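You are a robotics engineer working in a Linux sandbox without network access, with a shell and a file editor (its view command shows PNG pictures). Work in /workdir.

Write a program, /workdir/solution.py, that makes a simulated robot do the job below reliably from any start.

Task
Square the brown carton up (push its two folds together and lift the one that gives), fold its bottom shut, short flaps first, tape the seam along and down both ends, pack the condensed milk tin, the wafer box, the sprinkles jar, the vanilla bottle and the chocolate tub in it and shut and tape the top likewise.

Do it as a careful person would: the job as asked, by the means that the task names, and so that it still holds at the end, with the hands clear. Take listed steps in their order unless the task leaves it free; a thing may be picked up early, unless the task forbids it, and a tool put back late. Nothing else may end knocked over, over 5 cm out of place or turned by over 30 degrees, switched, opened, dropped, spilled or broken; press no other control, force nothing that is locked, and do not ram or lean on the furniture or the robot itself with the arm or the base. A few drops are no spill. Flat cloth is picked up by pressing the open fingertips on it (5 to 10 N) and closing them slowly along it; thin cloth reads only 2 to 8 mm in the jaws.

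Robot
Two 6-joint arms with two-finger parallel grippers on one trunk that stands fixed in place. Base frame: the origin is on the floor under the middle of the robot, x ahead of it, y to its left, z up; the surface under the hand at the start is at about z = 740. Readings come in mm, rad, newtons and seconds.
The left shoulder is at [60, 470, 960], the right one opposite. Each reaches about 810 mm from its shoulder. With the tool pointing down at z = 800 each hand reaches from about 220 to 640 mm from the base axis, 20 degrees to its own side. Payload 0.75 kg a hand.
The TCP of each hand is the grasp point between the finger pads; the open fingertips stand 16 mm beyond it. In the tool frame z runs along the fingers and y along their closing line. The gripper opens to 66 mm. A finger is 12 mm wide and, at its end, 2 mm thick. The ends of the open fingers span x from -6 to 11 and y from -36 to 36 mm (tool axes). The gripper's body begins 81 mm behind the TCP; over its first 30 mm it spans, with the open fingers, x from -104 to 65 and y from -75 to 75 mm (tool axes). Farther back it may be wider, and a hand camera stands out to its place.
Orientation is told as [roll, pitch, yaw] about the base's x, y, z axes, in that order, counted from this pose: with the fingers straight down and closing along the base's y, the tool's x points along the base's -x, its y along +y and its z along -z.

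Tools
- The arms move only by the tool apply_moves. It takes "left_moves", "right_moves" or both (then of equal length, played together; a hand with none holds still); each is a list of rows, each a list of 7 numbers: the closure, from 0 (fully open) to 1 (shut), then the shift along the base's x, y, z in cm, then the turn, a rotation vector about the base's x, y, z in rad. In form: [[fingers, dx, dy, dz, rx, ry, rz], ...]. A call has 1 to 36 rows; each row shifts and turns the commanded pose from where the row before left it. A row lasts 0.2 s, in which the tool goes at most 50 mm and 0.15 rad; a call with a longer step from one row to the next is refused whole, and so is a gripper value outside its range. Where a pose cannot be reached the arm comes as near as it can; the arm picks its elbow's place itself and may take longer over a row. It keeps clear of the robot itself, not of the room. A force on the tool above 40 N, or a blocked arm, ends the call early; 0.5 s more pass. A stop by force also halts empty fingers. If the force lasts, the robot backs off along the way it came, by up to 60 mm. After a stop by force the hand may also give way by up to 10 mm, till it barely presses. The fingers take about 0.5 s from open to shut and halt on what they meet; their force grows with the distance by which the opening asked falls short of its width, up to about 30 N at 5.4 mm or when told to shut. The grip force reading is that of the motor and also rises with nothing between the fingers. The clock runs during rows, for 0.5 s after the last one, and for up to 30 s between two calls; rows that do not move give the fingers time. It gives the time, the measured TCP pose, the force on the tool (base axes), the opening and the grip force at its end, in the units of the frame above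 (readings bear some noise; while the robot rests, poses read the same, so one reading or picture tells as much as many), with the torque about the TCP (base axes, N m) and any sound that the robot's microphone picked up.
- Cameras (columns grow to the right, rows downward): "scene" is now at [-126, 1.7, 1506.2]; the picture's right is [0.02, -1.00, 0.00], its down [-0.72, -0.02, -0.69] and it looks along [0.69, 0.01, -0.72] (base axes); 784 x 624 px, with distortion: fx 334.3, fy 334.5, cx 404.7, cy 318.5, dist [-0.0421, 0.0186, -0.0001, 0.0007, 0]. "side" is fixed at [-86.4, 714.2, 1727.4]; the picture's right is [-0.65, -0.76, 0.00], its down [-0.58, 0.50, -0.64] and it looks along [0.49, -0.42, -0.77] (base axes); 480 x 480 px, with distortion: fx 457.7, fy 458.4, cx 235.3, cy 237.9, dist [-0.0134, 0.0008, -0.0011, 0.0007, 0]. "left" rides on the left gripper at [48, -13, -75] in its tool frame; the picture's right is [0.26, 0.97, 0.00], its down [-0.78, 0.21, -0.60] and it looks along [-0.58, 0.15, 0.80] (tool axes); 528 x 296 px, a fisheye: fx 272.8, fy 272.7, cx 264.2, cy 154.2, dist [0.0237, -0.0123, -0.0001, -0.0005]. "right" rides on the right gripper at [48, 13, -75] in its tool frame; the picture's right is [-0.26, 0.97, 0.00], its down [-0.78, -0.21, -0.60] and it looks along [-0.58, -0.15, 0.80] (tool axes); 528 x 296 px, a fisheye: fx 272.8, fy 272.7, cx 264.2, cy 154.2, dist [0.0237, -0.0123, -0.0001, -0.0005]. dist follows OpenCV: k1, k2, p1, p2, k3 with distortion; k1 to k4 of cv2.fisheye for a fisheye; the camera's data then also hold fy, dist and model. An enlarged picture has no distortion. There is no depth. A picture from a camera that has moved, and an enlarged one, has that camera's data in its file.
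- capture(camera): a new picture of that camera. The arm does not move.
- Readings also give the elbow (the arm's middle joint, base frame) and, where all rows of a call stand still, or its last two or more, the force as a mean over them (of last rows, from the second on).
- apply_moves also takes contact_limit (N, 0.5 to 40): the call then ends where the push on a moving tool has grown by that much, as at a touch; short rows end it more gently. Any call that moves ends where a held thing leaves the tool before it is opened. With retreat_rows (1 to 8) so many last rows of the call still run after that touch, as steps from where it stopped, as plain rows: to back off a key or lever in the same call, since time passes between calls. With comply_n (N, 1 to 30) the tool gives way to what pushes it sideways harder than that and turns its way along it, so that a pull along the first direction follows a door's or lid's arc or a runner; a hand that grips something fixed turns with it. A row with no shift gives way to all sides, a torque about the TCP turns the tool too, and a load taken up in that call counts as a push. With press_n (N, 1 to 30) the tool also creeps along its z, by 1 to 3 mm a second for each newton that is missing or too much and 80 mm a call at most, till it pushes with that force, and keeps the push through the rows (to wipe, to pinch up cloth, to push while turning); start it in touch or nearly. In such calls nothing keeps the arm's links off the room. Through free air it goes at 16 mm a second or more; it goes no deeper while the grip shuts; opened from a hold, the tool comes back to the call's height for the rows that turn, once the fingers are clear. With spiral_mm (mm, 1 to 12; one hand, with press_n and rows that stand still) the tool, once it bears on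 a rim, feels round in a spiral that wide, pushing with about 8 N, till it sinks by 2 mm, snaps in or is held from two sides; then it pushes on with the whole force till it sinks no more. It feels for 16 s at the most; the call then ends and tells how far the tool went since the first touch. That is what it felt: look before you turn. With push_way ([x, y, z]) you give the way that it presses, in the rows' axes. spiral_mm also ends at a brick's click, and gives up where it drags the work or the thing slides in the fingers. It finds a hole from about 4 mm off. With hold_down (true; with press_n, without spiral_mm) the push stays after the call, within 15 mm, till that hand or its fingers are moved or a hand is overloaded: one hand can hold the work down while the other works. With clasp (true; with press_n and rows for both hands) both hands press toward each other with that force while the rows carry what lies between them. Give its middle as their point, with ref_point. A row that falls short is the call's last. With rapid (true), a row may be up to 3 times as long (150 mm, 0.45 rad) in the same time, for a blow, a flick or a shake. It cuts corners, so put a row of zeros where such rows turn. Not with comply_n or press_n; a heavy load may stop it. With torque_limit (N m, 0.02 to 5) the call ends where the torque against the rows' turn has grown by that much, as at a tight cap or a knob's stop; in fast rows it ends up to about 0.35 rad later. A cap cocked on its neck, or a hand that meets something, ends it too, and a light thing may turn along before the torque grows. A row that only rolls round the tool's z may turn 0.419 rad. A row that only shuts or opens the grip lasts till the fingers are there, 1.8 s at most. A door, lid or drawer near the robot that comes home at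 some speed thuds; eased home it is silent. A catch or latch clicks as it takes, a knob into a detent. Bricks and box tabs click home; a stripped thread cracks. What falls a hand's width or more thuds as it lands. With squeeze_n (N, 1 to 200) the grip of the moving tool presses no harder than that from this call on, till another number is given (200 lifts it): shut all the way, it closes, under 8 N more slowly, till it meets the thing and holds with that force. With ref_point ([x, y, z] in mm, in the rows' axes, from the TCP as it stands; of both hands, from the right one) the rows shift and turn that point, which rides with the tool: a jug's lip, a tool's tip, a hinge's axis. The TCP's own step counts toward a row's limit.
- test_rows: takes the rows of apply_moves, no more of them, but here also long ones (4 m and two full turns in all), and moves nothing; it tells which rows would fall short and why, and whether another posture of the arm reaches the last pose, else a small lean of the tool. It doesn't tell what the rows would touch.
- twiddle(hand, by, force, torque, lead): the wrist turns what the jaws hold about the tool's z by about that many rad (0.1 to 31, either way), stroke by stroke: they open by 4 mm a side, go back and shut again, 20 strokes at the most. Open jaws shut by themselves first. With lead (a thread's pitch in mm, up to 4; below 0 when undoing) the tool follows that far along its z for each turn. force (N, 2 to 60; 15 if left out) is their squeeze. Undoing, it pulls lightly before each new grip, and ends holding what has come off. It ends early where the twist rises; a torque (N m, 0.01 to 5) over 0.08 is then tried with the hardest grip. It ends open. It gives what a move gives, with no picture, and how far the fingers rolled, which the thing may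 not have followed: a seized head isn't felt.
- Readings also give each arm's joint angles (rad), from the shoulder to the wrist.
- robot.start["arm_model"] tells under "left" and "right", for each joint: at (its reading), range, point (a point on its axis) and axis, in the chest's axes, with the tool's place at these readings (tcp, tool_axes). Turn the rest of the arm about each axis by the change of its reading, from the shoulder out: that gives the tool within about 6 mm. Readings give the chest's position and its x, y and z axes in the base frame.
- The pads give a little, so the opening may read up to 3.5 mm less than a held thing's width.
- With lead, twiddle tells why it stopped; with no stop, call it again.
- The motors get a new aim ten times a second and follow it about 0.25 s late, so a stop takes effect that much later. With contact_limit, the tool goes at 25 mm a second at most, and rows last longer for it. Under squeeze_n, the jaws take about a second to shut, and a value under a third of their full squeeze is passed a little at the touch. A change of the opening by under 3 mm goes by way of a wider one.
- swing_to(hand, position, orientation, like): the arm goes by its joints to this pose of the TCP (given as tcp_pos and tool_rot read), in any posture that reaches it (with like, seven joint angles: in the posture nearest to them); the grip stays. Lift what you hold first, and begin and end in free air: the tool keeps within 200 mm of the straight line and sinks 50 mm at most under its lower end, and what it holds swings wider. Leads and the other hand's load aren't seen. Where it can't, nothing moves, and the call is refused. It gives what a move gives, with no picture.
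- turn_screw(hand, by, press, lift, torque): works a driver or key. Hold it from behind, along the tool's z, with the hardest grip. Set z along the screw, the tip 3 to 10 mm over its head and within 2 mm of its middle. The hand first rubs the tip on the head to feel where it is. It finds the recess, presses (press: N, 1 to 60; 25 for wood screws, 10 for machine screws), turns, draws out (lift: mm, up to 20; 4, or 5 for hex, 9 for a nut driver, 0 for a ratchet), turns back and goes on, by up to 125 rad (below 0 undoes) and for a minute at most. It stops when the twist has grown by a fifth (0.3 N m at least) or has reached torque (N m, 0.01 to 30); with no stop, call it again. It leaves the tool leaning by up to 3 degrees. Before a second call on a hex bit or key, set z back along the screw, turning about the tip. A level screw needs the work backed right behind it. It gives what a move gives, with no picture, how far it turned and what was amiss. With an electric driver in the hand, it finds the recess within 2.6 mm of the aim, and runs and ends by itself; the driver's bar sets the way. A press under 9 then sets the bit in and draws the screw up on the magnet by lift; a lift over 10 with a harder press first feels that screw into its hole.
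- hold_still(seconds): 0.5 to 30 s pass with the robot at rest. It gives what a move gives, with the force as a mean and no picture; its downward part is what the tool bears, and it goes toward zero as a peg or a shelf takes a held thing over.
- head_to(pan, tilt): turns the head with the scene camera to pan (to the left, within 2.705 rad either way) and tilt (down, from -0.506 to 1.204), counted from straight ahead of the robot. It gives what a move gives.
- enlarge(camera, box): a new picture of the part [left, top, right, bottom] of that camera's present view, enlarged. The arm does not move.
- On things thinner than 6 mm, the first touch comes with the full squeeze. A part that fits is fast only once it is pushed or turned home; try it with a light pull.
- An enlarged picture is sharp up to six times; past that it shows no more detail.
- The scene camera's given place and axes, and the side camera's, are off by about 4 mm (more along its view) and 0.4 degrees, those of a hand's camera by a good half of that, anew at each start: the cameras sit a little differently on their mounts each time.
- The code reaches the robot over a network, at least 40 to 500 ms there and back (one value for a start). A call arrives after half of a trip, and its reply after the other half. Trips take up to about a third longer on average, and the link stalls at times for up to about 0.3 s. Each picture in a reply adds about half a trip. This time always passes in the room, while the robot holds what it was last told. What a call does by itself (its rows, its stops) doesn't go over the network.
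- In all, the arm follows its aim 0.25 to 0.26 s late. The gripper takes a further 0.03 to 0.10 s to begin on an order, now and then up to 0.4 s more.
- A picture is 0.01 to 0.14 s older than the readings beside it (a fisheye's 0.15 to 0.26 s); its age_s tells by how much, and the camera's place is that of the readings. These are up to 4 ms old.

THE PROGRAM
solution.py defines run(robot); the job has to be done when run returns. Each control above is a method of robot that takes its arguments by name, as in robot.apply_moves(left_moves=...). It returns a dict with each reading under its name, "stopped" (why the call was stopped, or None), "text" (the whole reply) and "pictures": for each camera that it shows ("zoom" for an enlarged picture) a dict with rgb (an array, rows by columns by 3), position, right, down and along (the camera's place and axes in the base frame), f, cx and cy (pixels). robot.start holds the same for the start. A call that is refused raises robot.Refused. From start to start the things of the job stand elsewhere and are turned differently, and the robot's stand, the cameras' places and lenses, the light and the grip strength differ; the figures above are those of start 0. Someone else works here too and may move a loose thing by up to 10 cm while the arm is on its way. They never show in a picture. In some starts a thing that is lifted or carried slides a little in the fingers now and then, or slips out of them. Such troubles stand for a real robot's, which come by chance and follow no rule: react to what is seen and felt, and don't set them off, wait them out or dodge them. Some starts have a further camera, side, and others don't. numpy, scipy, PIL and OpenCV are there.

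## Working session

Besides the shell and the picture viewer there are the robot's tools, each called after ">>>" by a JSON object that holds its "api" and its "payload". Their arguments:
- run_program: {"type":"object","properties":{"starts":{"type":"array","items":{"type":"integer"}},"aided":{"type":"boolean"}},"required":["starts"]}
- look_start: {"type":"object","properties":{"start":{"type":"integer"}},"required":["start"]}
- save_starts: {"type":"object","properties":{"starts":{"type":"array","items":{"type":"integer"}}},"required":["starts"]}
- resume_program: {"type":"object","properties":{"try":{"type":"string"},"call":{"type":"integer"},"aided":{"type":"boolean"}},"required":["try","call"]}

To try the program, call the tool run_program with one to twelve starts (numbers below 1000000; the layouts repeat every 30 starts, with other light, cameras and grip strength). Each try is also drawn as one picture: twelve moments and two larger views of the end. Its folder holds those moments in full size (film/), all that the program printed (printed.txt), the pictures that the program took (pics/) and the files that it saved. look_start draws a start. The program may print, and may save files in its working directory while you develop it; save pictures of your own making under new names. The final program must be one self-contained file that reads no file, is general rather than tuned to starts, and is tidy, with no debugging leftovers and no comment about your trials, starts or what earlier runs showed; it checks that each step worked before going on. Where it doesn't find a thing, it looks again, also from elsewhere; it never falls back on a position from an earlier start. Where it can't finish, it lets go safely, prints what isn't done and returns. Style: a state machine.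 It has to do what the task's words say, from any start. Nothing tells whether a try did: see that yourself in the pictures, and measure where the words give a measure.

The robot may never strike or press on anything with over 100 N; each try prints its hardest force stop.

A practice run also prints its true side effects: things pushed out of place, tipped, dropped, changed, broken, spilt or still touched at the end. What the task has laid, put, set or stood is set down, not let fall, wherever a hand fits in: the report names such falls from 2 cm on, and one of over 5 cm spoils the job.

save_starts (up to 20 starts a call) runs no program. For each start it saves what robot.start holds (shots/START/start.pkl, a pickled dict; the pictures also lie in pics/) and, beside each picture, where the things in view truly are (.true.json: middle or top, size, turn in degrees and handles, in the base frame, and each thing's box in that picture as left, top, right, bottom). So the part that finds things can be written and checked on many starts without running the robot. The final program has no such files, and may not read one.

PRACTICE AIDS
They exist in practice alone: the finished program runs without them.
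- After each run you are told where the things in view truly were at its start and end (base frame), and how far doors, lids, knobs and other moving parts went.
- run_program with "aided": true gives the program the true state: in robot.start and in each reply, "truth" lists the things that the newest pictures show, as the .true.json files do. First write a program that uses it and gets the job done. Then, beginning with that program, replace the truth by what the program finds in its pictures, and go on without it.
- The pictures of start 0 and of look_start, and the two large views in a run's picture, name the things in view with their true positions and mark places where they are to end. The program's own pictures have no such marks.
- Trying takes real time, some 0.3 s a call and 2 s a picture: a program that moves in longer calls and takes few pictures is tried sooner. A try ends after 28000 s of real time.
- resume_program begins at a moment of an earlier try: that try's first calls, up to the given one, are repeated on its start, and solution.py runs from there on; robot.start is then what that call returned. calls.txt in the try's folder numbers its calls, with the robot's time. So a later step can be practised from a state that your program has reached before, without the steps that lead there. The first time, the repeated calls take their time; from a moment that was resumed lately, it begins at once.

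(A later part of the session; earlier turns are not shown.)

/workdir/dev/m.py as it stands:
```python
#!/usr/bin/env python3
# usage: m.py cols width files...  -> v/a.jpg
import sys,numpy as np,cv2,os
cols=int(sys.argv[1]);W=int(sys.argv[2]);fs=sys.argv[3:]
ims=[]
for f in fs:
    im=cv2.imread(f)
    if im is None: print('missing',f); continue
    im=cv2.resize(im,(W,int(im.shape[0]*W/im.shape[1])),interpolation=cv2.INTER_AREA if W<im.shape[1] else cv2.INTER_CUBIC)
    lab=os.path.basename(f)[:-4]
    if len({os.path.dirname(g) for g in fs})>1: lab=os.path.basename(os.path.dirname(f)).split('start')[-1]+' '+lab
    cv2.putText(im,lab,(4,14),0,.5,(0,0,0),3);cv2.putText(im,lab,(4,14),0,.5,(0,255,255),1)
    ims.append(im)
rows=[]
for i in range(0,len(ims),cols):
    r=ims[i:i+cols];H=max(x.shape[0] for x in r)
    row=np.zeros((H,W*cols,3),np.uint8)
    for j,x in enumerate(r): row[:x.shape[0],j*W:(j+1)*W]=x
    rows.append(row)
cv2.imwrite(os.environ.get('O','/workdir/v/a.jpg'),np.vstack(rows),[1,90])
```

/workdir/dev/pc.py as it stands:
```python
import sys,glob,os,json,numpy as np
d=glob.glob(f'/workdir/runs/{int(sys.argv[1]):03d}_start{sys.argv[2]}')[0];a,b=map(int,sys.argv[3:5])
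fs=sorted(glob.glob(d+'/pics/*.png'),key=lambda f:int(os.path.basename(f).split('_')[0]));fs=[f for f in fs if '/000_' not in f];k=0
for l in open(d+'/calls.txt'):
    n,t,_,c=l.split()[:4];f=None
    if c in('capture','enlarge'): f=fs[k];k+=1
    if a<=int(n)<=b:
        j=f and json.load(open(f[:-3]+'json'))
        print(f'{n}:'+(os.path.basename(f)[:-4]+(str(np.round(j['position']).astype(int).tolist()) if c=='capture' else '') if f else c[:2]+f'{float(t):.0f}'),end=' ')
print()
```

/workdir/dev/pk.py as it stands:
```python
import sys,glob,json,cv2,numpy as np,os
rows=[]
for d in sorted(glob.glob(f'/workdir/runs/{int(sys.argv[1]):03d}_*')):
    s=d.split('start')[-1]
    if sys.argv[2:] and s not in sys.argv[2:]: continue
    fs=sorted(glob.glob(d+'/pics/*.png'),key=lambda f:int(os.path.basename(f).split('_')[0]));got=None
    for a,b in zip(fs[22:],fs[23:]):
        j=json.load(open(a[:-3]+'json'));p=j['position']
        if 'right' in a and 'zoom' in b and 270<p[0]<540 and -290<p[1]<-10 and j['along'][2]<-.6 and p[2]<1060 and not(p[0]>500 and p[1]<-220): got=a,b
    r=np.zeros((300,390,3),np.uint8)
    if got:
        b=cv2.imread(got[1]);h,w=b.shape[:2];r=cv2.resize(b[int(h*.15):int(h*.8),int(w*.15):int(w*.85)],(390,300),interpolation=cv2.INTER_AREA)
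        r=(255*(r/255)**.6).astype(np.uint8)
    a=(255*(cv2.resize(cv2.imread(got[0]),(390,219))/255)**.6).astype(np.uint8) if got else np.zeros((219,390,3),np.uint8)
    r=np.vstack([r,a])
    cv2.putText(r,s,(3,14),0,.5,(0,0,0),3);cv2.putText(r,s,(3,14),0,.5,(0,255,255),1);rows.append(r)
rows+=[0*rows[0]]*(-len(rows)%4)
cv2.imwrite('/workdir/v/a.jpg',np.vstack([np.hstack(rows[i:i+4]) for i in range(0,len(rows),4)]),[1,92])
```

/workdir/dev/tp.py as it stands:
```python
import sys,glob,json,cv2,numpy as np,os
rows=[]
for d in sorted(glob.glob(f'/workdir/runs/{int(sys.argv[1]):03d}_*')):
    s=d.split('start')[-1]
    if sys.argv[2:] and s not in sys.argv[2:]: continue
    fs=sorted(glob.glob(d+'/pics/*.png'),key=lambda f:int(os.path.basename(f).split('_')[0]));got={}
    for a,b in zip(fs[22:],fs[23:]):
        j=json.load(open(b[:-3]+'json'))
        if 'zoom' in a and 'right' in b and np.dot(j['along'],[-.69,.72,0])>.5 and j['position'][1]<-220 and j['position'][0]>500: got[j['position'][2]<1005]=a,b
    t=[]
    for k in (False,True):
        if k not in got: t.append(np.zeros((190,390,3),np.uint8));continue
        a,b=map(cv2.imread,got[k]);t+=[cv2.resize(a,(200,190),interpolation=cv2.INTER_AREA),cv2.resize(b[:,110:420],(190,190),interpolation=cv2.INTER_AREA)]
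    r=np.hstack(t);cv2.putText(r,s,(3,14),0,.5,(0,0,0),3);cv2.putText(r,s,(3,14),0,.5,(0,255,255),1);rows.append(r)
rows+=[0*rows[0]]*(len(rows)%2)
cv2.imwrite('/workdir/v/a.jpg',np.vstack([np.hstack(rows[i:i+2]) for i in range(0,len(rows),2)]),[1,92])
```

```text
truly, at the start (base frame, mm): brown carton middle [389.0, -147.0, 742.0], turned -89.0 degrees; condensed milk tin middle [464.0, 3.0, 773.0], turned 177.0 degrees; brown carton inside top [339.0, -147.0, 818.0], turned -89.0 degrees; wafer box middle [468.0, 92.0, 780.0], turned 89.0 degrees; sprinkles jar middle [312.0, 128.0, 777.0], turned 81.0 degrees; vanilla bottle middle [383.0, 61.0, 781.0], turned 45.0 degrees; chocolate tub middle [532.0, 10.0, 767.0], turned -4.0 degrees; coil spring middle [423.0, 176.0, 762.0], turned -90.0 degrees; avocado wedge middle [332.0, 206.0, 756.0], turned -84.0 degrees; crank paddle middle [460.0, 256.0, 800.0], turned 0.0 degrees; blue tasting dish middle [332.0, 235.0, 744.0], turned -90.0 degrees; lock knob middle [477.0, 176.0, 761.0], turned -90.0 degrees; avocado cube middle [332.0, 264.0, 756.0], turned -96.0 degrees; oak peg board middle [450.0, 228.0, 757.0], turned -90.0 degrees; brown carton left bottom flap middle [298.0, -123.0, 748.0], turned to 0.0 degrees (shut 90.0, open 0.0); brown carton front bottom flap middle [295.0, -148.0, 742.0], turned to 0.0 degrees (shut 90.0, open 0.0)
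truly, at the end (base frame, mm): brown carton middle [454.0, -128.0, 797.0], turned -49.0 degrees; condensed milk tin middle [341.0, -182.0, 780.0], turned 88.0 degrees; brown carton inside top [396.0, -178.0, 748.0], turned -49.0 degrees; wafer box middle [404.0, -234.0, 787.0], turned 39.0 degrees; sprinkles jar middle [453.0, -181.0, 785.0], turned 32.0 degrees; vanilla bottle middle [348.0, -125.0, 788.0], turned 75.0 degrees; chocolate tub middle [393.0, -137.0, 774.0], turned -104.0 degrees; push pop lid middle [311.0, -636.0, 749.0], turned -90.0 degrees; yellow pudding basin middle [465.0, 410.0, 776.0], turned -90.0 degrees; avocado cube middle [332.0, 264.0, 756.0], turned -96.0 degrees; push pop lid middle [398.0, -636.0, 749.0], turned -90.0 degrees; push pop tube middle [319.0, -722.0, 777.0], turned -90.0 degrees; crank paddle middle [460.0, 256.0, 800.0], turned 0.0 degrees; green tape gun middle [466.0, -504.0, 769.0], turned -5.0 degrees; push pop tube middle [401.0, -722.0, 777.0], turned -90.0 degrees; blue tasting dish middle [332.0, 235.0, 744.0], turned -90.0 degrees
truly, parts that move: brown carton left bottom flap turns from 90 (shut) to 0 (open) degrees: 0 at the start, 0 to 99.2 on the way, 89.7 at the end; brown carton front bottom flap turns from 90 (shut) to 0 (open) degrees: 0 at the start, -4 to 90.3 on the way, 90 at the end; brown carton left wall turns from 90 (shut) to 0 (open) degrees: 2 at the start, 2 to 93.4 on the way, 87.4 at the end; brown carton back bottom flap turns from 90 (shut) to 0 (open) degrees: 0 at the start, -10.4 to 90.6 on the way, 90 at the end; brown carton back wall turns from 90 (shut) to 0 (open) degrees: 178 at the start, 86.6 to 178 on the way, 92.6 at the end; brown carton right bottom flap turns from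 90 (shut) to 0 (open) degrees: -0 at the start, -0.5 to 99.6 on the way, 89.7 at the end; brown carton left top flap turns from 90 (shut) to 0 (open) degrees: 0 at the start, -62.4 to 99.6 on the way, 90 at the end; brown carton front top flap turns from 90 (shut) to 0 (open) degrees: 0 at the start, -60.4 to 90.6 on the way, 90.3 at the end
The carton is packed, shut and taped.

start 166: the program ran to its end; ended at 992 s after 531 calls; force stops 0; side effects: none; picture: runs/097_start166/film.png
truly, at the start (base frame, mm): brown carton middle [402.0, -152.0, 742.0], turned -81.0 degrees; condensed milk tin middle [388.0, 13.0, 773.0], turned 82.0 degrees; brown carton inside top [353.0, -160.0, 818.0], turned -81.0 degrees; wafer box middle [638.0, 132.0, 780.0], turned 78.0 degrees; sprinkles jar middle [294.0, 65.0, 777.0], turned -129.0 degrees; vanilla bottle middle [563.0, 168.0, 781.0], turned -71.0 degrees; chocolate tub middle [500.0, 53.0, 767.0], turned 146.0 degrees; coil spring middle [423.0, 176.0, 762.0], turned -90.0 degrees; crank paddle middle [460.0, 256.0, 800.0], turned 0.0 degrees; lock knob middle [477.0, 176.0, 761.0], turned -90.0 degrees; avocado wedge middle [332.0, 206.0, 756.0], turned -84.0 degrees; oak peg board middle [450.0, 228.0, 757.0], turned -90.0 degrees; avocado cube middle [332.0, 264.0, 756.0], turned -96.0 degrees; blue tasting dish middle [332.0, 235.0, 744.0], turned -90.0 degrees; brown carton left bottom flap middle [309.0, -141.0, 748.0], turned to 0.0 degrees (shut 90.0, open 0.0); brown carton front bottom flap middle [309.0, -167.0, 742.0], turned to 0.0 degrees (shut 90.0, open 0.0)
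truly, at the end (base frame, mm): brown carton middle [453.0, -114.0, 797.0], turned -46.0 degrees; condensed milk tin middle [348.0, -174.0, 780.0], turned 152.0 degrees; brown carton inside top [398.0, -167.0, 748.0], turned -46.0 degrees; wafer box middle [412.0, -219.0, 787.0], turned -137.0 degrees; sprinkles jar middle [457.0, -168.0, 785.0], turned 19.0 degrees; vanilla bottle middle [351.0, -118.0, 788.0], turned 3.0 degrees; chocolate tub middle [394.0, -124.0, 774.0], turned 174.0 degrees; push pop lid middle [311.0, -636.0, 749.0], turned -90.0 degrees; green tape gun middle [424.0, -489.0, 769.0], turned 5.0 degrees; yellow pudding basin middle [465.0, 410.0, 776.0], turned -90.0 degrees; avocado cube middle [332.0, 264.0, 756.0], turned -96.0 degrees; push pop lid middle [398.0, -636.0, 749.0], turned -90.0 degrees; push pop tube middle [319.0, -722.0, 777.0], turned -90.0 degrees; crank paddle middle [460.0, 256.0, 800.0], turned 0.0 degrees; push pop tube middle [401.0, -722.0, 777.0], turned -90.0 degrees; blue tasting dish middle [332.0, 235.0, 744.0], turned -90.0 degrees
truly, parts that move: brown carton left bottom flap turns from 90 (shut) to 0 (open) degrees: 0 at the start, 0 to 100.8 on the way, 89.7 at the end; brown carton front bottom flap turns from 90 (shut) to 0 (open) degrees: 0 at the start, -3.9 to 90.3 on the way, 90 at the end; brown carton left wall turns from 90 (shut) to 0 (open) degrees: 2 at the start, 2 to 93.8 on the way, 87.4 at the end; brown carton back bottom flap turns from 90 (shut) to 0 (open) degrees: 0 at the start, -10 to 90.5 on the way, 90 at the end; brown carton left top flap turns from 90 (shut) to 0 (open) degrees: 0 at the start, -60.8 to 100 on the way, 90 at the end; brown carton back wall turns from 90 (shut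) to 0 (open) degrees: 178 at the start, 86.2 to 178 on the way, 92.6 at the end; brown carton front top flap turns from 90 (shut) to 0 (open) degrees: 0 at the start, -59.7 to 90.6 on the way, 90.3 at the end; brown carton right bottom flap turns from 90 (shut) to 0 (open) degrees: -0 at the start, -0.3 to 101.4 on the way, 89.7 at the end
make_room: stopped in row 2 (left hand): the held thing left the tool; the commanded pose is now the measured one
pack: the condensed milk tin is not where it was
The carton is packed, shut and taped.

start 167: the program ran to its end; ended at 999 s after 526 calls; force stops 0; side effects: none; picture: runs/097_start167/film.png
truly, at the start (base frame, mm): brown carton middle [370.0, -145.0, 742.0], turned -89.0 degrees; condensed milk tin middle [461.0, 13.0, 773.0], turned -84.0 degrees; brown carton inside top [321.0, -146.0, 818.0], turned -89.0 degrees; wafer box middle [566.0, 155.0, 780.0], turned 56.0 degrees; sprinkles jar middle [320.0, 12.0, 777.0], turned 4.0 degrees; vanilla bottle middle [521.0, 78.0, 781.0], turned 102.0 degrees; chocolate tub middle [370.0, 81.0, 767.0], turned 178.0 degrees; brown carton back wall middle [374.0, -295.0, 751.0], turned to 178.0 degrees (shut 90.0, open 0.0); brown carton back bottom flap middle [280.0, -297.0, 751.0], turned to 0.0 degrees (shut 90.0, open 0.0); brown carton left wall middle [370.0, -120.0, 748.0], turned to 2.0 degrees (shut 90.0, open 0.0); brown carton front bottom flap middle [277.0, -147.0, 742.0], turned to 0.0 degrees (shut 90.0, open 0.0); brown carton left bottom flap middle [280.0, -122.0, 748.0], turned to 0.0 degrees (shut 90.0, open 0.0); brown carton back top flap middle [467.0, -293.0, 751.0], turned to 0.0 degrees (shut 90.0, open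 0.0); yellow pudding basin middle [465.0, 410.0, 776.0], turned -90.0 degrees; brown carton front top flap middle [464.0, -143.0, 742.0], turned to 0.0 degrees (shut 90.0, open 0.0); brown carton left top flap middle [460.0, -118.0, 748.0], turned to 0.0 degrees (shut 90.0, open 0.0)
truly, at the end (base frame, mm): brown carton middle [455.0, -117.0, 797.0], turned -47.0 degrees; condensed milk tin middle [346.0, -179.0, 780.0], turned 74.0 degrees; brown carton inside top [399.0, -170.0, 748.0], turned -47.0 degrees; wafer box middle [412.0, -225.0, 787.0], turned 31.0 degrees; sprinkles jar middle [455.0, -173.0, 785.0], turned 21.0 degrees; vanilla bottle middle [348.0, -121.0, 788.0], turned -110.0 degrees; chocolate tub middle [395.0, -128.0, 774.0], turned -168.0 degrees; push pop lid middle [311.0, -636.0, 749.0], turned -90.0 degrees; yellow pudding basin middle [465.0, 410.0, 776.0], turned -90.0 degrees; avocado cube middle [332.0, 264.0, 756.0], turned -96.0 degrees; push pop lid middle [398.0, -636.0, 749.0], turned -90.0 degrees; push pop tube middle [319.0, -722.0, 777.0], turned -90.0 degrees; green tape gun middle [464.0, -501.0, 769.0], turned 6.0 degrees; crank paddle middle [460.0, 256.0, 800.0], turned 0.0 degrees; push pop tube middle [401.0, -722.0, 777.0], turned -90.0 degrees; blue tasting dish middle [332.0, 235.0, 744.0], turned -90.0 degrees
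truly, parts that move: brown carton back wall turns from 90 (shut) to 0 (open) degrees: 178 at the start, 86.7 to 178 on the way, 92.6 at the end; brown carton back bottom flap turns from 90 (shut) to 0 (open) degrees: 0 at the start, -9.5 to 90.5 on the way, 90 at the end; brown carton left wall turns from 90 (shut) to 0 (open) degrees: 2 at the start, 2 to 93.3 on the way, 87.4 at the end; brown carton front bottom flap turns from 90 (shut) to 0 (open) degrees: 0 at the start, -4.6 to 90.3 on the way, 90 at the end; brown carton left bottom flap turns from 90 (shut) to 0 (open) degrees: 0 at the start, 0 to 98.6 on the way, 89.7 at the end; brown carton back top flap turns from 90 (shut) to 0 (open) degrees: 0 at the start, -61 to 90.3 on the way, 90.2 at the end; brown carton front top flap turns from 90 (shut) to 0 (open) degrees: 0 at the start, -59.8 to 90.6 on the way, 90.3 at the end; brown carton left top flap turns from 90 (shut) to 0 (open) degrees: 0 at the start, -61.8 to 100.4 on the way, 90 at the end
The carton is packed, shut and taped.
```

```bash
cd /workdir; for d in runs/097_*; do echo "== $d"; cut -c1-220 $d/printed.txt; done
```

```text
== runs/097_start156
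The carton is packed, shut and taped.
== runs/097_start157
pack: stopped in row 8 (left hand): the held thing left the tool; the commanded pose is now the measured one
The carton is packed, shut and taped.
== runs/097_start158
The carton is packed, shut and taped.
== runs/097_start159
tape: stopped in row 6 (right hand): the held thing left the tool; the commanded pose is now the measured one
pack: stopped in row 9 (right hand): the held thing left the tool; the commanded pose is now the measured one
take_gun: right hand out of reach, approached as far as the arm can: row 1 (row 1: the arm can't take that pose from this posture; short by 0.0 mm and 0.07 rad)
The carton is packed, shut and taped.
== runs/097_start160
pack: the condensed milk tin is not where it was
The carton is packed, shut and taped.
== runs/097_start161
pack: the condensed milk tin is not where it was
The carton is packed, shut and taped.
== runs/097_start162
pack: stopped in row 10 (right hand): the held thing left the tool; the commanded pose is now the measured one
pack: stopped in row 22 (left hand): the held thing left the tool; the commanded pose is now the measured one
The carton is packed, shut and taped.
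== runs/097_start163
The carton is packed, shut and taped.
== runs/097_start164
make_room: the condensed milk tin is not where it was
The carton is packed, shut and taped.
== runs/097_start165
The carton is packed, shut and taped.
== runs/097_start166
make_room: stopped in row 2 (left hand): the held thing left the tool; the commanded pose is now the measured one
pack: the condensed milk tin is not where it was
The carton is packed, shut and taped.
== runs/097_start167
The carton is packed, shut and taped.
```

```bash
cd /workdir; sed -i 's/^    r=np.vstack(\[r,a\])$/    r=cv2.resize(r,(260,200),interpolation=cv2.INTER_AREA)/; s/-len(rows)%4/-len(rows)%6/; s/rows\[i:i+4\]) for i in range(0,len(rows),4)/rows[i:i+6]) for i in range(0,len(rows),6)/' dev/pk.py; cat > dev/chk <<'E'
#!/bin/sh
cd /workdir; python3 dev/pk.py "$@"; cp v/a.jpg v/b.jpg; python3 dev/tp.py "$@"; python3 -c "
import cv2,numpy as np
cv2.imwrite('v/a.jpg',np.vstack([cv2.imread('v/a.jpg'),cv2.imread('v/b.jpg')]),[1,92])"
E
chmod +x dev/chk; dev/chk 97; for s in 160 161 164 166; do python3 dev/pc.py 97 $s 60 600 | tr ' ' '\n' | grep -E -A3 "_(left|right)" | tr '\n' ' ' | grep -oE "[0-9]+:[0-9]+_(left|right)\[[^]]*\] [0-9]+:(sw|[0-9]+_zoom)[0-9]*" | grep -v "right\[[0-9]*, -[3-5][0-9][0-9]" | tr '\n' ';'; echo; done
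```

```text
179:214_left[284, -34, 963] 180:215_zoom;356:406_right[302, 52, 941] 357:sw852;494:550_left[300, -20, 890] 495:551_zoom;
143:170_left[286, -63, 967] 144:171_zoom;207:244_right[256, 42, 915] 208:sw437;461:512_left[294, -59, 894] 462:513_zoom;
83:100_left[365, 102, 928] 84:sw134;197:230_left[275, -74, 964] 198:231_zoom;517:570_left[288, -62, 890] 518:571_zoom;
203:236_left[289, -60, 966] 204:237_zoom;303:344_right[279, -3, 919] 304:sw574;498:548_left[297, -52, 892] 499:549_zoom;
```

View /workdir/v/a.jpg

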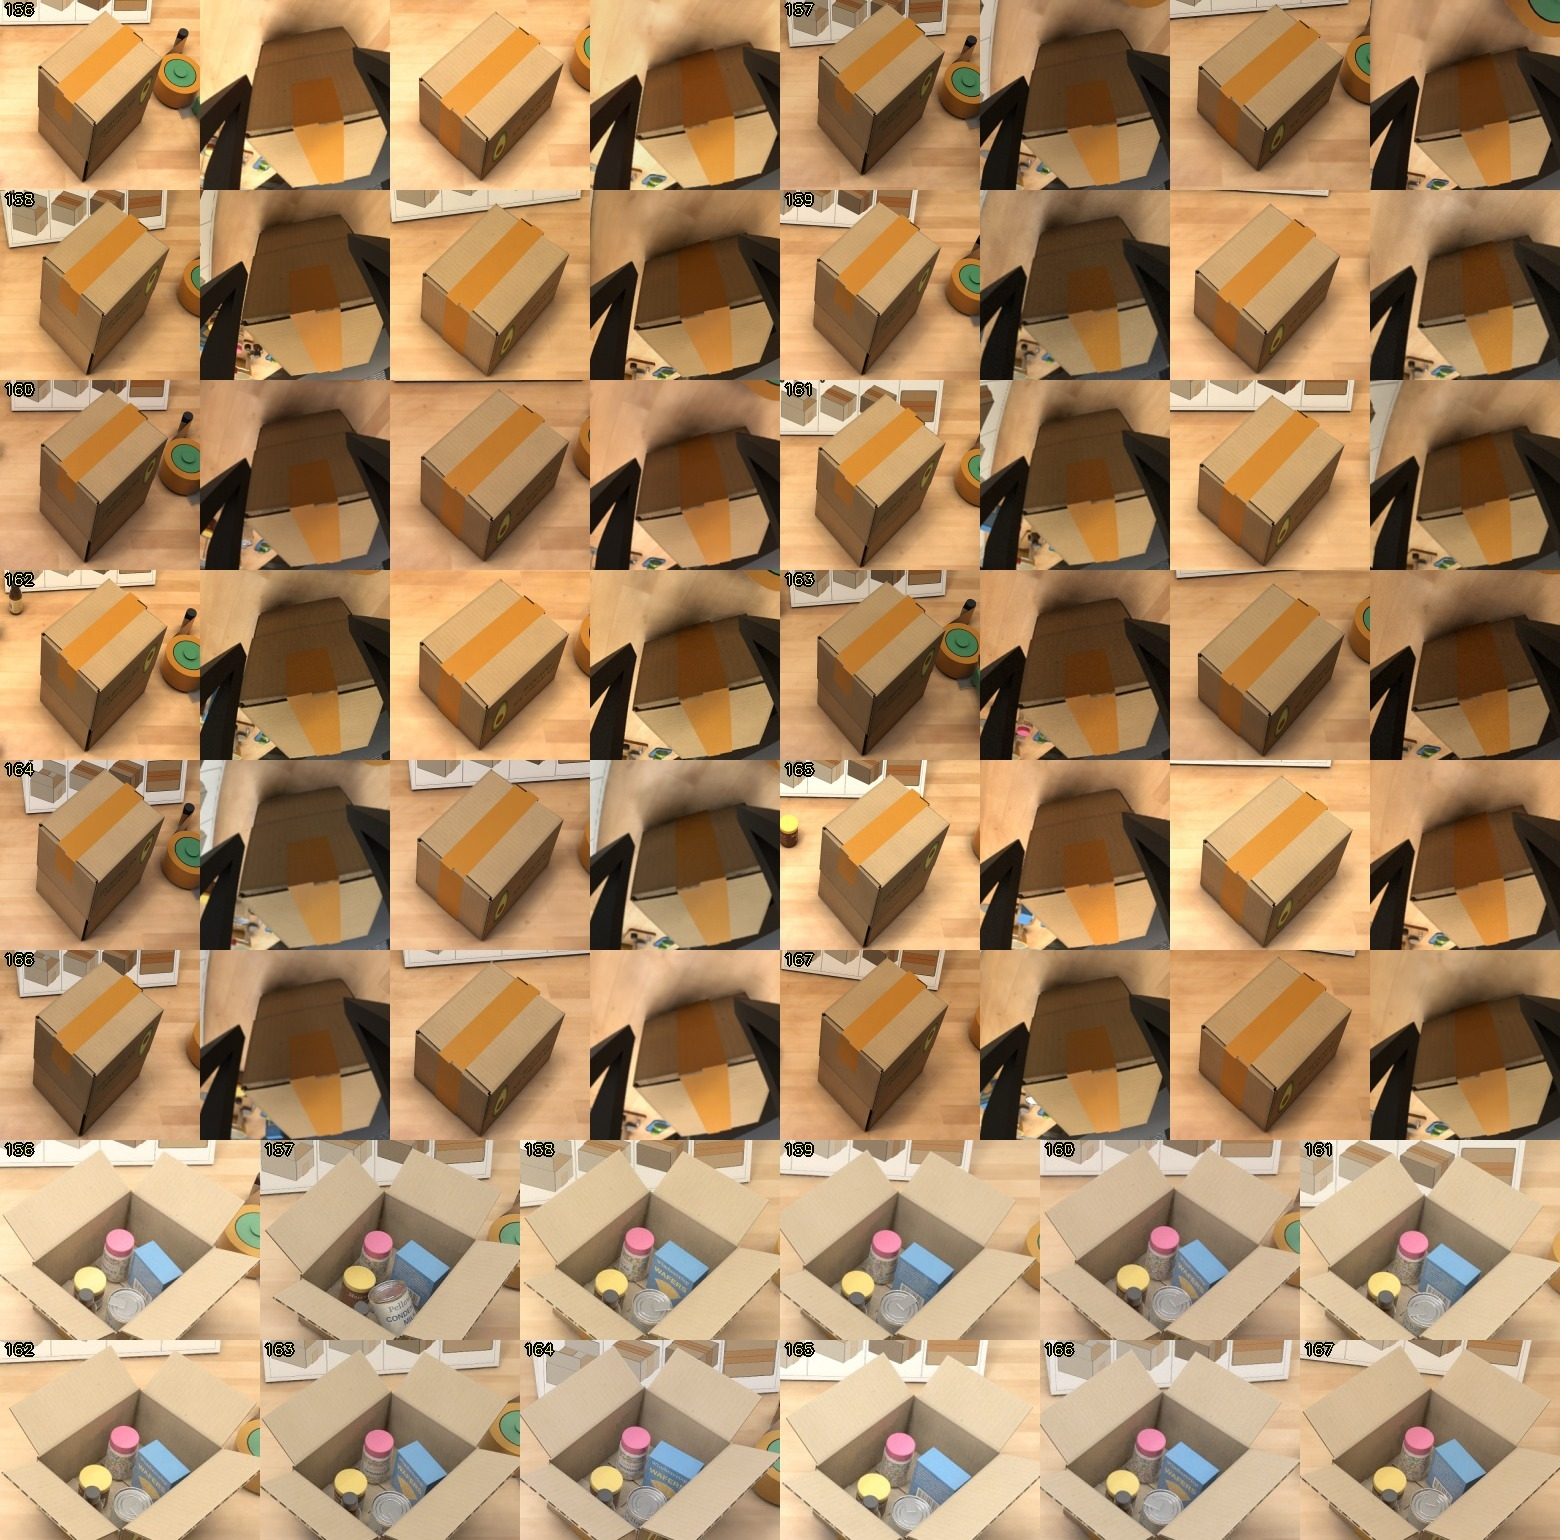

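```bash
cd /workdir; python3 dev/pc.py 97 157 425 515; R=runs/097_start; python3 dev/m.py 2 528 ${R}160/pics/406_right.png ${R}161/pics/244_right.png ${R}164/pics/100_left.png ${R}166/pics/344_right.png
```

```text
425:ho906 426:478_right[307, -153, 949] 427:ap908 428:ap911 429:482_zoom 430:ap915 431:ap919 432:ap925 433:486_zoom 434:ap934 435:ap935 436:ap940 437:ap946 438:491_zoom 439:ap949 440:ap950 441:ap958 442:ap960 443:497_zoom 444:ap963 445:ap971 446:ap974 447:ap975 448:ap979 449:503_zoom 450:ap981 451:ap983 452:506_zoom 453:ap988 454:ap989 455:ap993 456:ap994 457:ap996 458:512_zoom 459:ap999 460:ap1003 461:ap1006 462:516_zoom 463:ap1008 464:ap1010 465:ap1014 466:ap1018 467:ap1019 468:523_zoom 469:524_zoom 470:ap1026 471:sw1027 472:ap1029 473:ho1030 474:529_right[360, -443, 927] 475:ap1032 476:ap1034 477:ap1036 478:ap1038 479:ho1040 480:535_right[360, -448, 928] 481:536_zoom 482:ap1042 483:sw1044 484:ap1050 485:ho1052 486:541_left[296, -31, 894] 487:542_zoom 488:ap1055 489:ap1059 490:ap1063 491:ap1067 492:ap1068 493:ap1070 494:ap1073 495:ap1075 496:ap1076 497:ap1082 498:ap1086 499:ap1090 500:ap1094 501:ap1095 502:ap1100 503:ap1105 504:sw1106 505:ap1108 506:ap1110 507:ap1111 508:ap1113 509:ap1114 510:ho1116 511:567_right[357, -445, 929] 512:568_zoom 513:569_zoom 514:ap1119 515:sw1120 
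```

View /workdir/v/a.jpg

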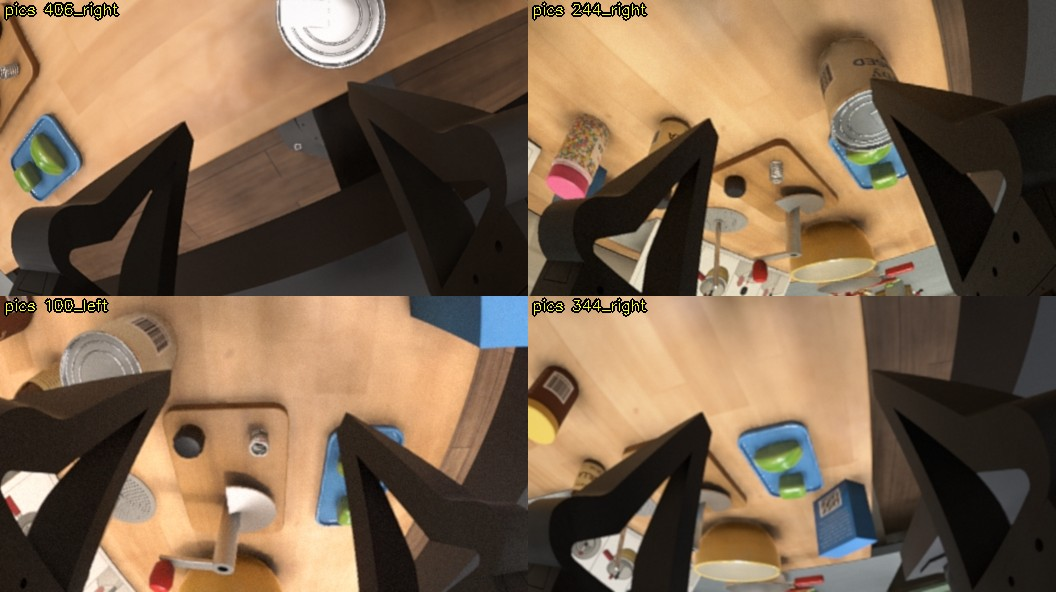

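```bash
cd /workdir && cmp solution.py v/final97.py && echo same && wc -l solution.py && cat runs/097_start157/printed.txt | head -60 && ls runs/097_start157/pics | grep -v json | tr '\n' ' '
```

```text
same
2459 solution.py
pack: stopped in row 8 (left hand): the held thing left the tool; the commanded pose is now the measured one
The carton is packed, shut and taped.
000_left.png 000_right.png 000_scene.png 000_side.png 007_scene.png 011_left.png 014_left.png 018_left.png 021_left.png 026_left.png 029_left.png 033_left.png 037_left.png 043_right.png 046_right.png 050_right.png 053_right.png 058_right.png 061_right.png 065_right.png 069_right.png 072_zoom.png 073_zoom.png 074_zoom.png 075_zoom.png 076_zoom.png 078_zoom.png 079_zoom.png 083_left.png 088_left.png 098_zoom.png 099_zoom.png 100_zoom.png 104_zoom.png 110_zoom.png 113_zoom.png 118_zoom.png 123_zoom.png 132_zoom.png 137_zoom.png 145_zoom.png 150_zoom.png 153_zoom.png 159_zoom.png 166_zoom.png 171_zoom.png 174_zoom.png 175_zoom.png 181_right.png 187_right.png 188_zoom.png 194_left.png 195_zoom.png 223_right.png 224_zoom.png 225_zoom.png 231_right.png 245_zoom.png 246_zoom.png 247_zoom.png 254_zoom.png 259_zoom.png 262_zoom.png 263_zoom.png 267_right.png 272_right.png 279_right.png 283_zoom.png 284_zoom.png 287_left.png 292_left.png 293_zoom.png 299_zoom.png 300_zoom.png 303_left.png 305_zoom.png 306_zoom.png 310_left.png 315_left.png 324_zoom.png 325_zoom.png 326_zoom.png 327_zoom.png 328_zoom.png 329_zoom.png 330_zoom.png 331_zoom.png 333_zoom.png 336_left.png 341_left.png 349_zoom.png 350_zoom.png 353_right.png 358_right.png 365_right.png 369_zoom.png 370_zoom.png 373_left.png 378_left.png 386_zoom.png 387_zoom.png 390_right.png 395_right.png 402_right.png 405_zoom.png 406_zoom.png 410_left.png 415_left.png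 423_zoom.png 424_zoom.png 427_right.png 432_right.png 440_right.png 443_zoom.png 444_zoom.png 447_left.png 452_left.png 461_zoom.png 462_zoom.png 466_right.png 471_right.png 478_right.png 482_zoom.png 486_zoom.png 491_zoom.png 497_zoom.png 503_zoom.png 506_zoom.png 512_zoom.png 516_zoom.png 523_zoom.png 524_zoom.png 529_right.png 535_right.png 536_zoom.png 541_left.png 542_zoom.png 567_right.png 568_zoom.png 569_zoom.png 578_zoom.png 579_zoom.png 584_right.png 590_right.png 591_zoom.png 596_left.png 597_zoom.png 622_right.png 623_zoom.png 624_zoom.png 630_right.png 
```

```bash
cd /workdir && P=runs/097_start157/pics && python3 dev/m.py 4 400 $P/315_left.png $P/324_zoom.png $P/333_zoom.png $P/341_left.png $P/349_zoom.png $P/365_right.png $P/386_zoom.png $P/402_right.png $P/423_zoom.png $P/440_right.png $P/461_zoom.png $P/478_right.png $P/482_zoom.png $P/486_zoom.png $P/491_zoom.png $P/497_zoom.png $P/503_zoom.png $P/506_zoom.png $P/512_zoom.png $P/523_zoom.png && grep -n "def " src/p5.py src/p3z.py
```

```text
src/p5.py:21:    def __init__(self, robot):
src/p5.py:34:    def station(self, upright, corner=90.0, flaps=(0, 0, 0, 0)):
src/p5.py:38:    def opened(self):
src/p5.py:44:    def around(self, *but):
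src/p5.py:52:    def begin(self, side, stroke, grip=None, but=()):
src/p5.py:59:    def rest(self, *sides):
src/p5.py:64:    def begin_both(self, strokes, grip):
src/p5.py:76:    def look(self, expected=None, flaps=None, corners=None, reach=12):
src/p5.py:88:    def likeliest(self, guesses, reach):
src/p5.py:92:    def was_moved(self):
src/p5.py:99:    def tour(self):
src/p5.py:113:    def survey(self):
src/p5.py:125:    def swept(self):
src/p5.py:140:    def free_places(self, good, swept=(), more=0):
src/p5.py:155:    def make_room(self):
src/p5.py:170:    def slide(self):
src/p5.py:193:    def square(self):
src/p5.py:197:        def tip(side):
src/p5.py:228:    def stand(self):
src/p5.py:258:    def fold_first_flap(self):
src/p5.py:275:    def fold_second_flap(self):
src/p5.py:286:    def fold_short_flaps(self):
src/p5.py:308:    def crease_back_flap(self):
src/p5.py:321:    def fold_long_flaps(self):
src/p5.py:348:    def hold_long_flaps(self):
src/p5.py:368:    def gun_stroke(self):
src/p5.py:379:    def bear_gun(self, weight):
src/p5.py:384:    def take_gun(self):
src/p5.py:401:    def roll(self, *keys, **options):
src/p5.py:409:    def tape(self):
src/p5.py:424:    def tape_seam(self):
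src/p5.py:449:    def release_gun(self, stroke):
src/p5.py:458:    def lay_gun_down(self):
src/p5.py:464:    def put_gun_back(self):
src/p5.py:470:    def right_gun(self):
src/p5.py:486:    def is_taped(self):
src/p5.py:494:    def check_tape(self):
src/p5.py:508:    def flip(self):
src/p5.py:522:    def spread(self):
src/p5.py:533:    def takings(self, side, good, manner, spare=0):
src/p5.py:547:    def handy(self, good, spare=4):
src/p5.py:551:    def into_carton(self, good, grip):
src/p5.py:567:    def packing(self, good, spare=0):
src/p5.py:579:    def shift_good(self, good, places, suits):
src/p5.py:600:    def bring_near(self, good):
src/p5.py:611:    def take(self, side, good, grip):
src/p5.py:642:    def release(self, side, pose, opening):
src/p5.py:648:    def carry(self, side, name, stroke):
src/p5.py:669:    def set_down(self, side, place, grip, height, opening):
src/p5.py:684:    def pack(self):
src/p5.py:704:    def fetch(self):
src/p5.py:714:    def stow(self, grip, place):
src/p5.py:725:    def raise_flaps(self):
src/p5.py:736:    def finish(self):
src/p5.py:741:    def back_off(self, side):
src/p5.py:748:    def let_go(self):
src/p5.py:769:    def recover(self):
src/p5.py:796:    def search(self):
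src/p5.py:809:    def astray(self):
src/p5.py:814:    def centre(self):
src/p5.py:823:    def undone(self):
src/p5.py:832:def run(robot):
src/p3z.py:12:def corners(low, high):
src/p3z.py:16:def padded(solid, by):
src/p3z.py:23:    def __init__(self, robot, arms):
src/p3z.py:28:    def aim(self):
src/p3z.py:32:    def zoom(self, points):
src/p3z.py:38:    def strips(self):
src/p3z.py:42:    def shot(self, side):
src/p3z.py:47:    def head_sight(self, view, screens=()):
src/p3z.py:50:    def hand_sight(self, side, reading, view, screens=()):
src/p3z.py:56:    def survey(self, shots):
src/p3z.py:84:    def carton(self, expected, reach, corners, play, screens):
src/p3z.py:90:    def gun(self, expected):
src/p3z.py:97:    def gun_at_hand(self, gun):
src/p3z.py:107:    def held_gun(self, side):
src/p3z.py:116:    def tape_from_head(self, carton, depths):
src/p3z.py:121:    def tape_from_hand(self, carton, depths):
src/p3z.py:125:    def again(self, sight, good):
src/p3z.py:135:    def goods(self, goods, screens):
src/p3z.py:142:    def close_sights(self, side, good):
src/p3z.py:148:    def at_hand(self, side, good):
src/p3z.py:153:    def in_hand(self, side, good):
src/p3z.py:159:    def in_carton(self, good):
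src/p3z.py:165:    def seek(self, find, sights, name, spots, floor):
src/p3z.py:178:    def anywhere(self, lost, shots, carton, others):
```

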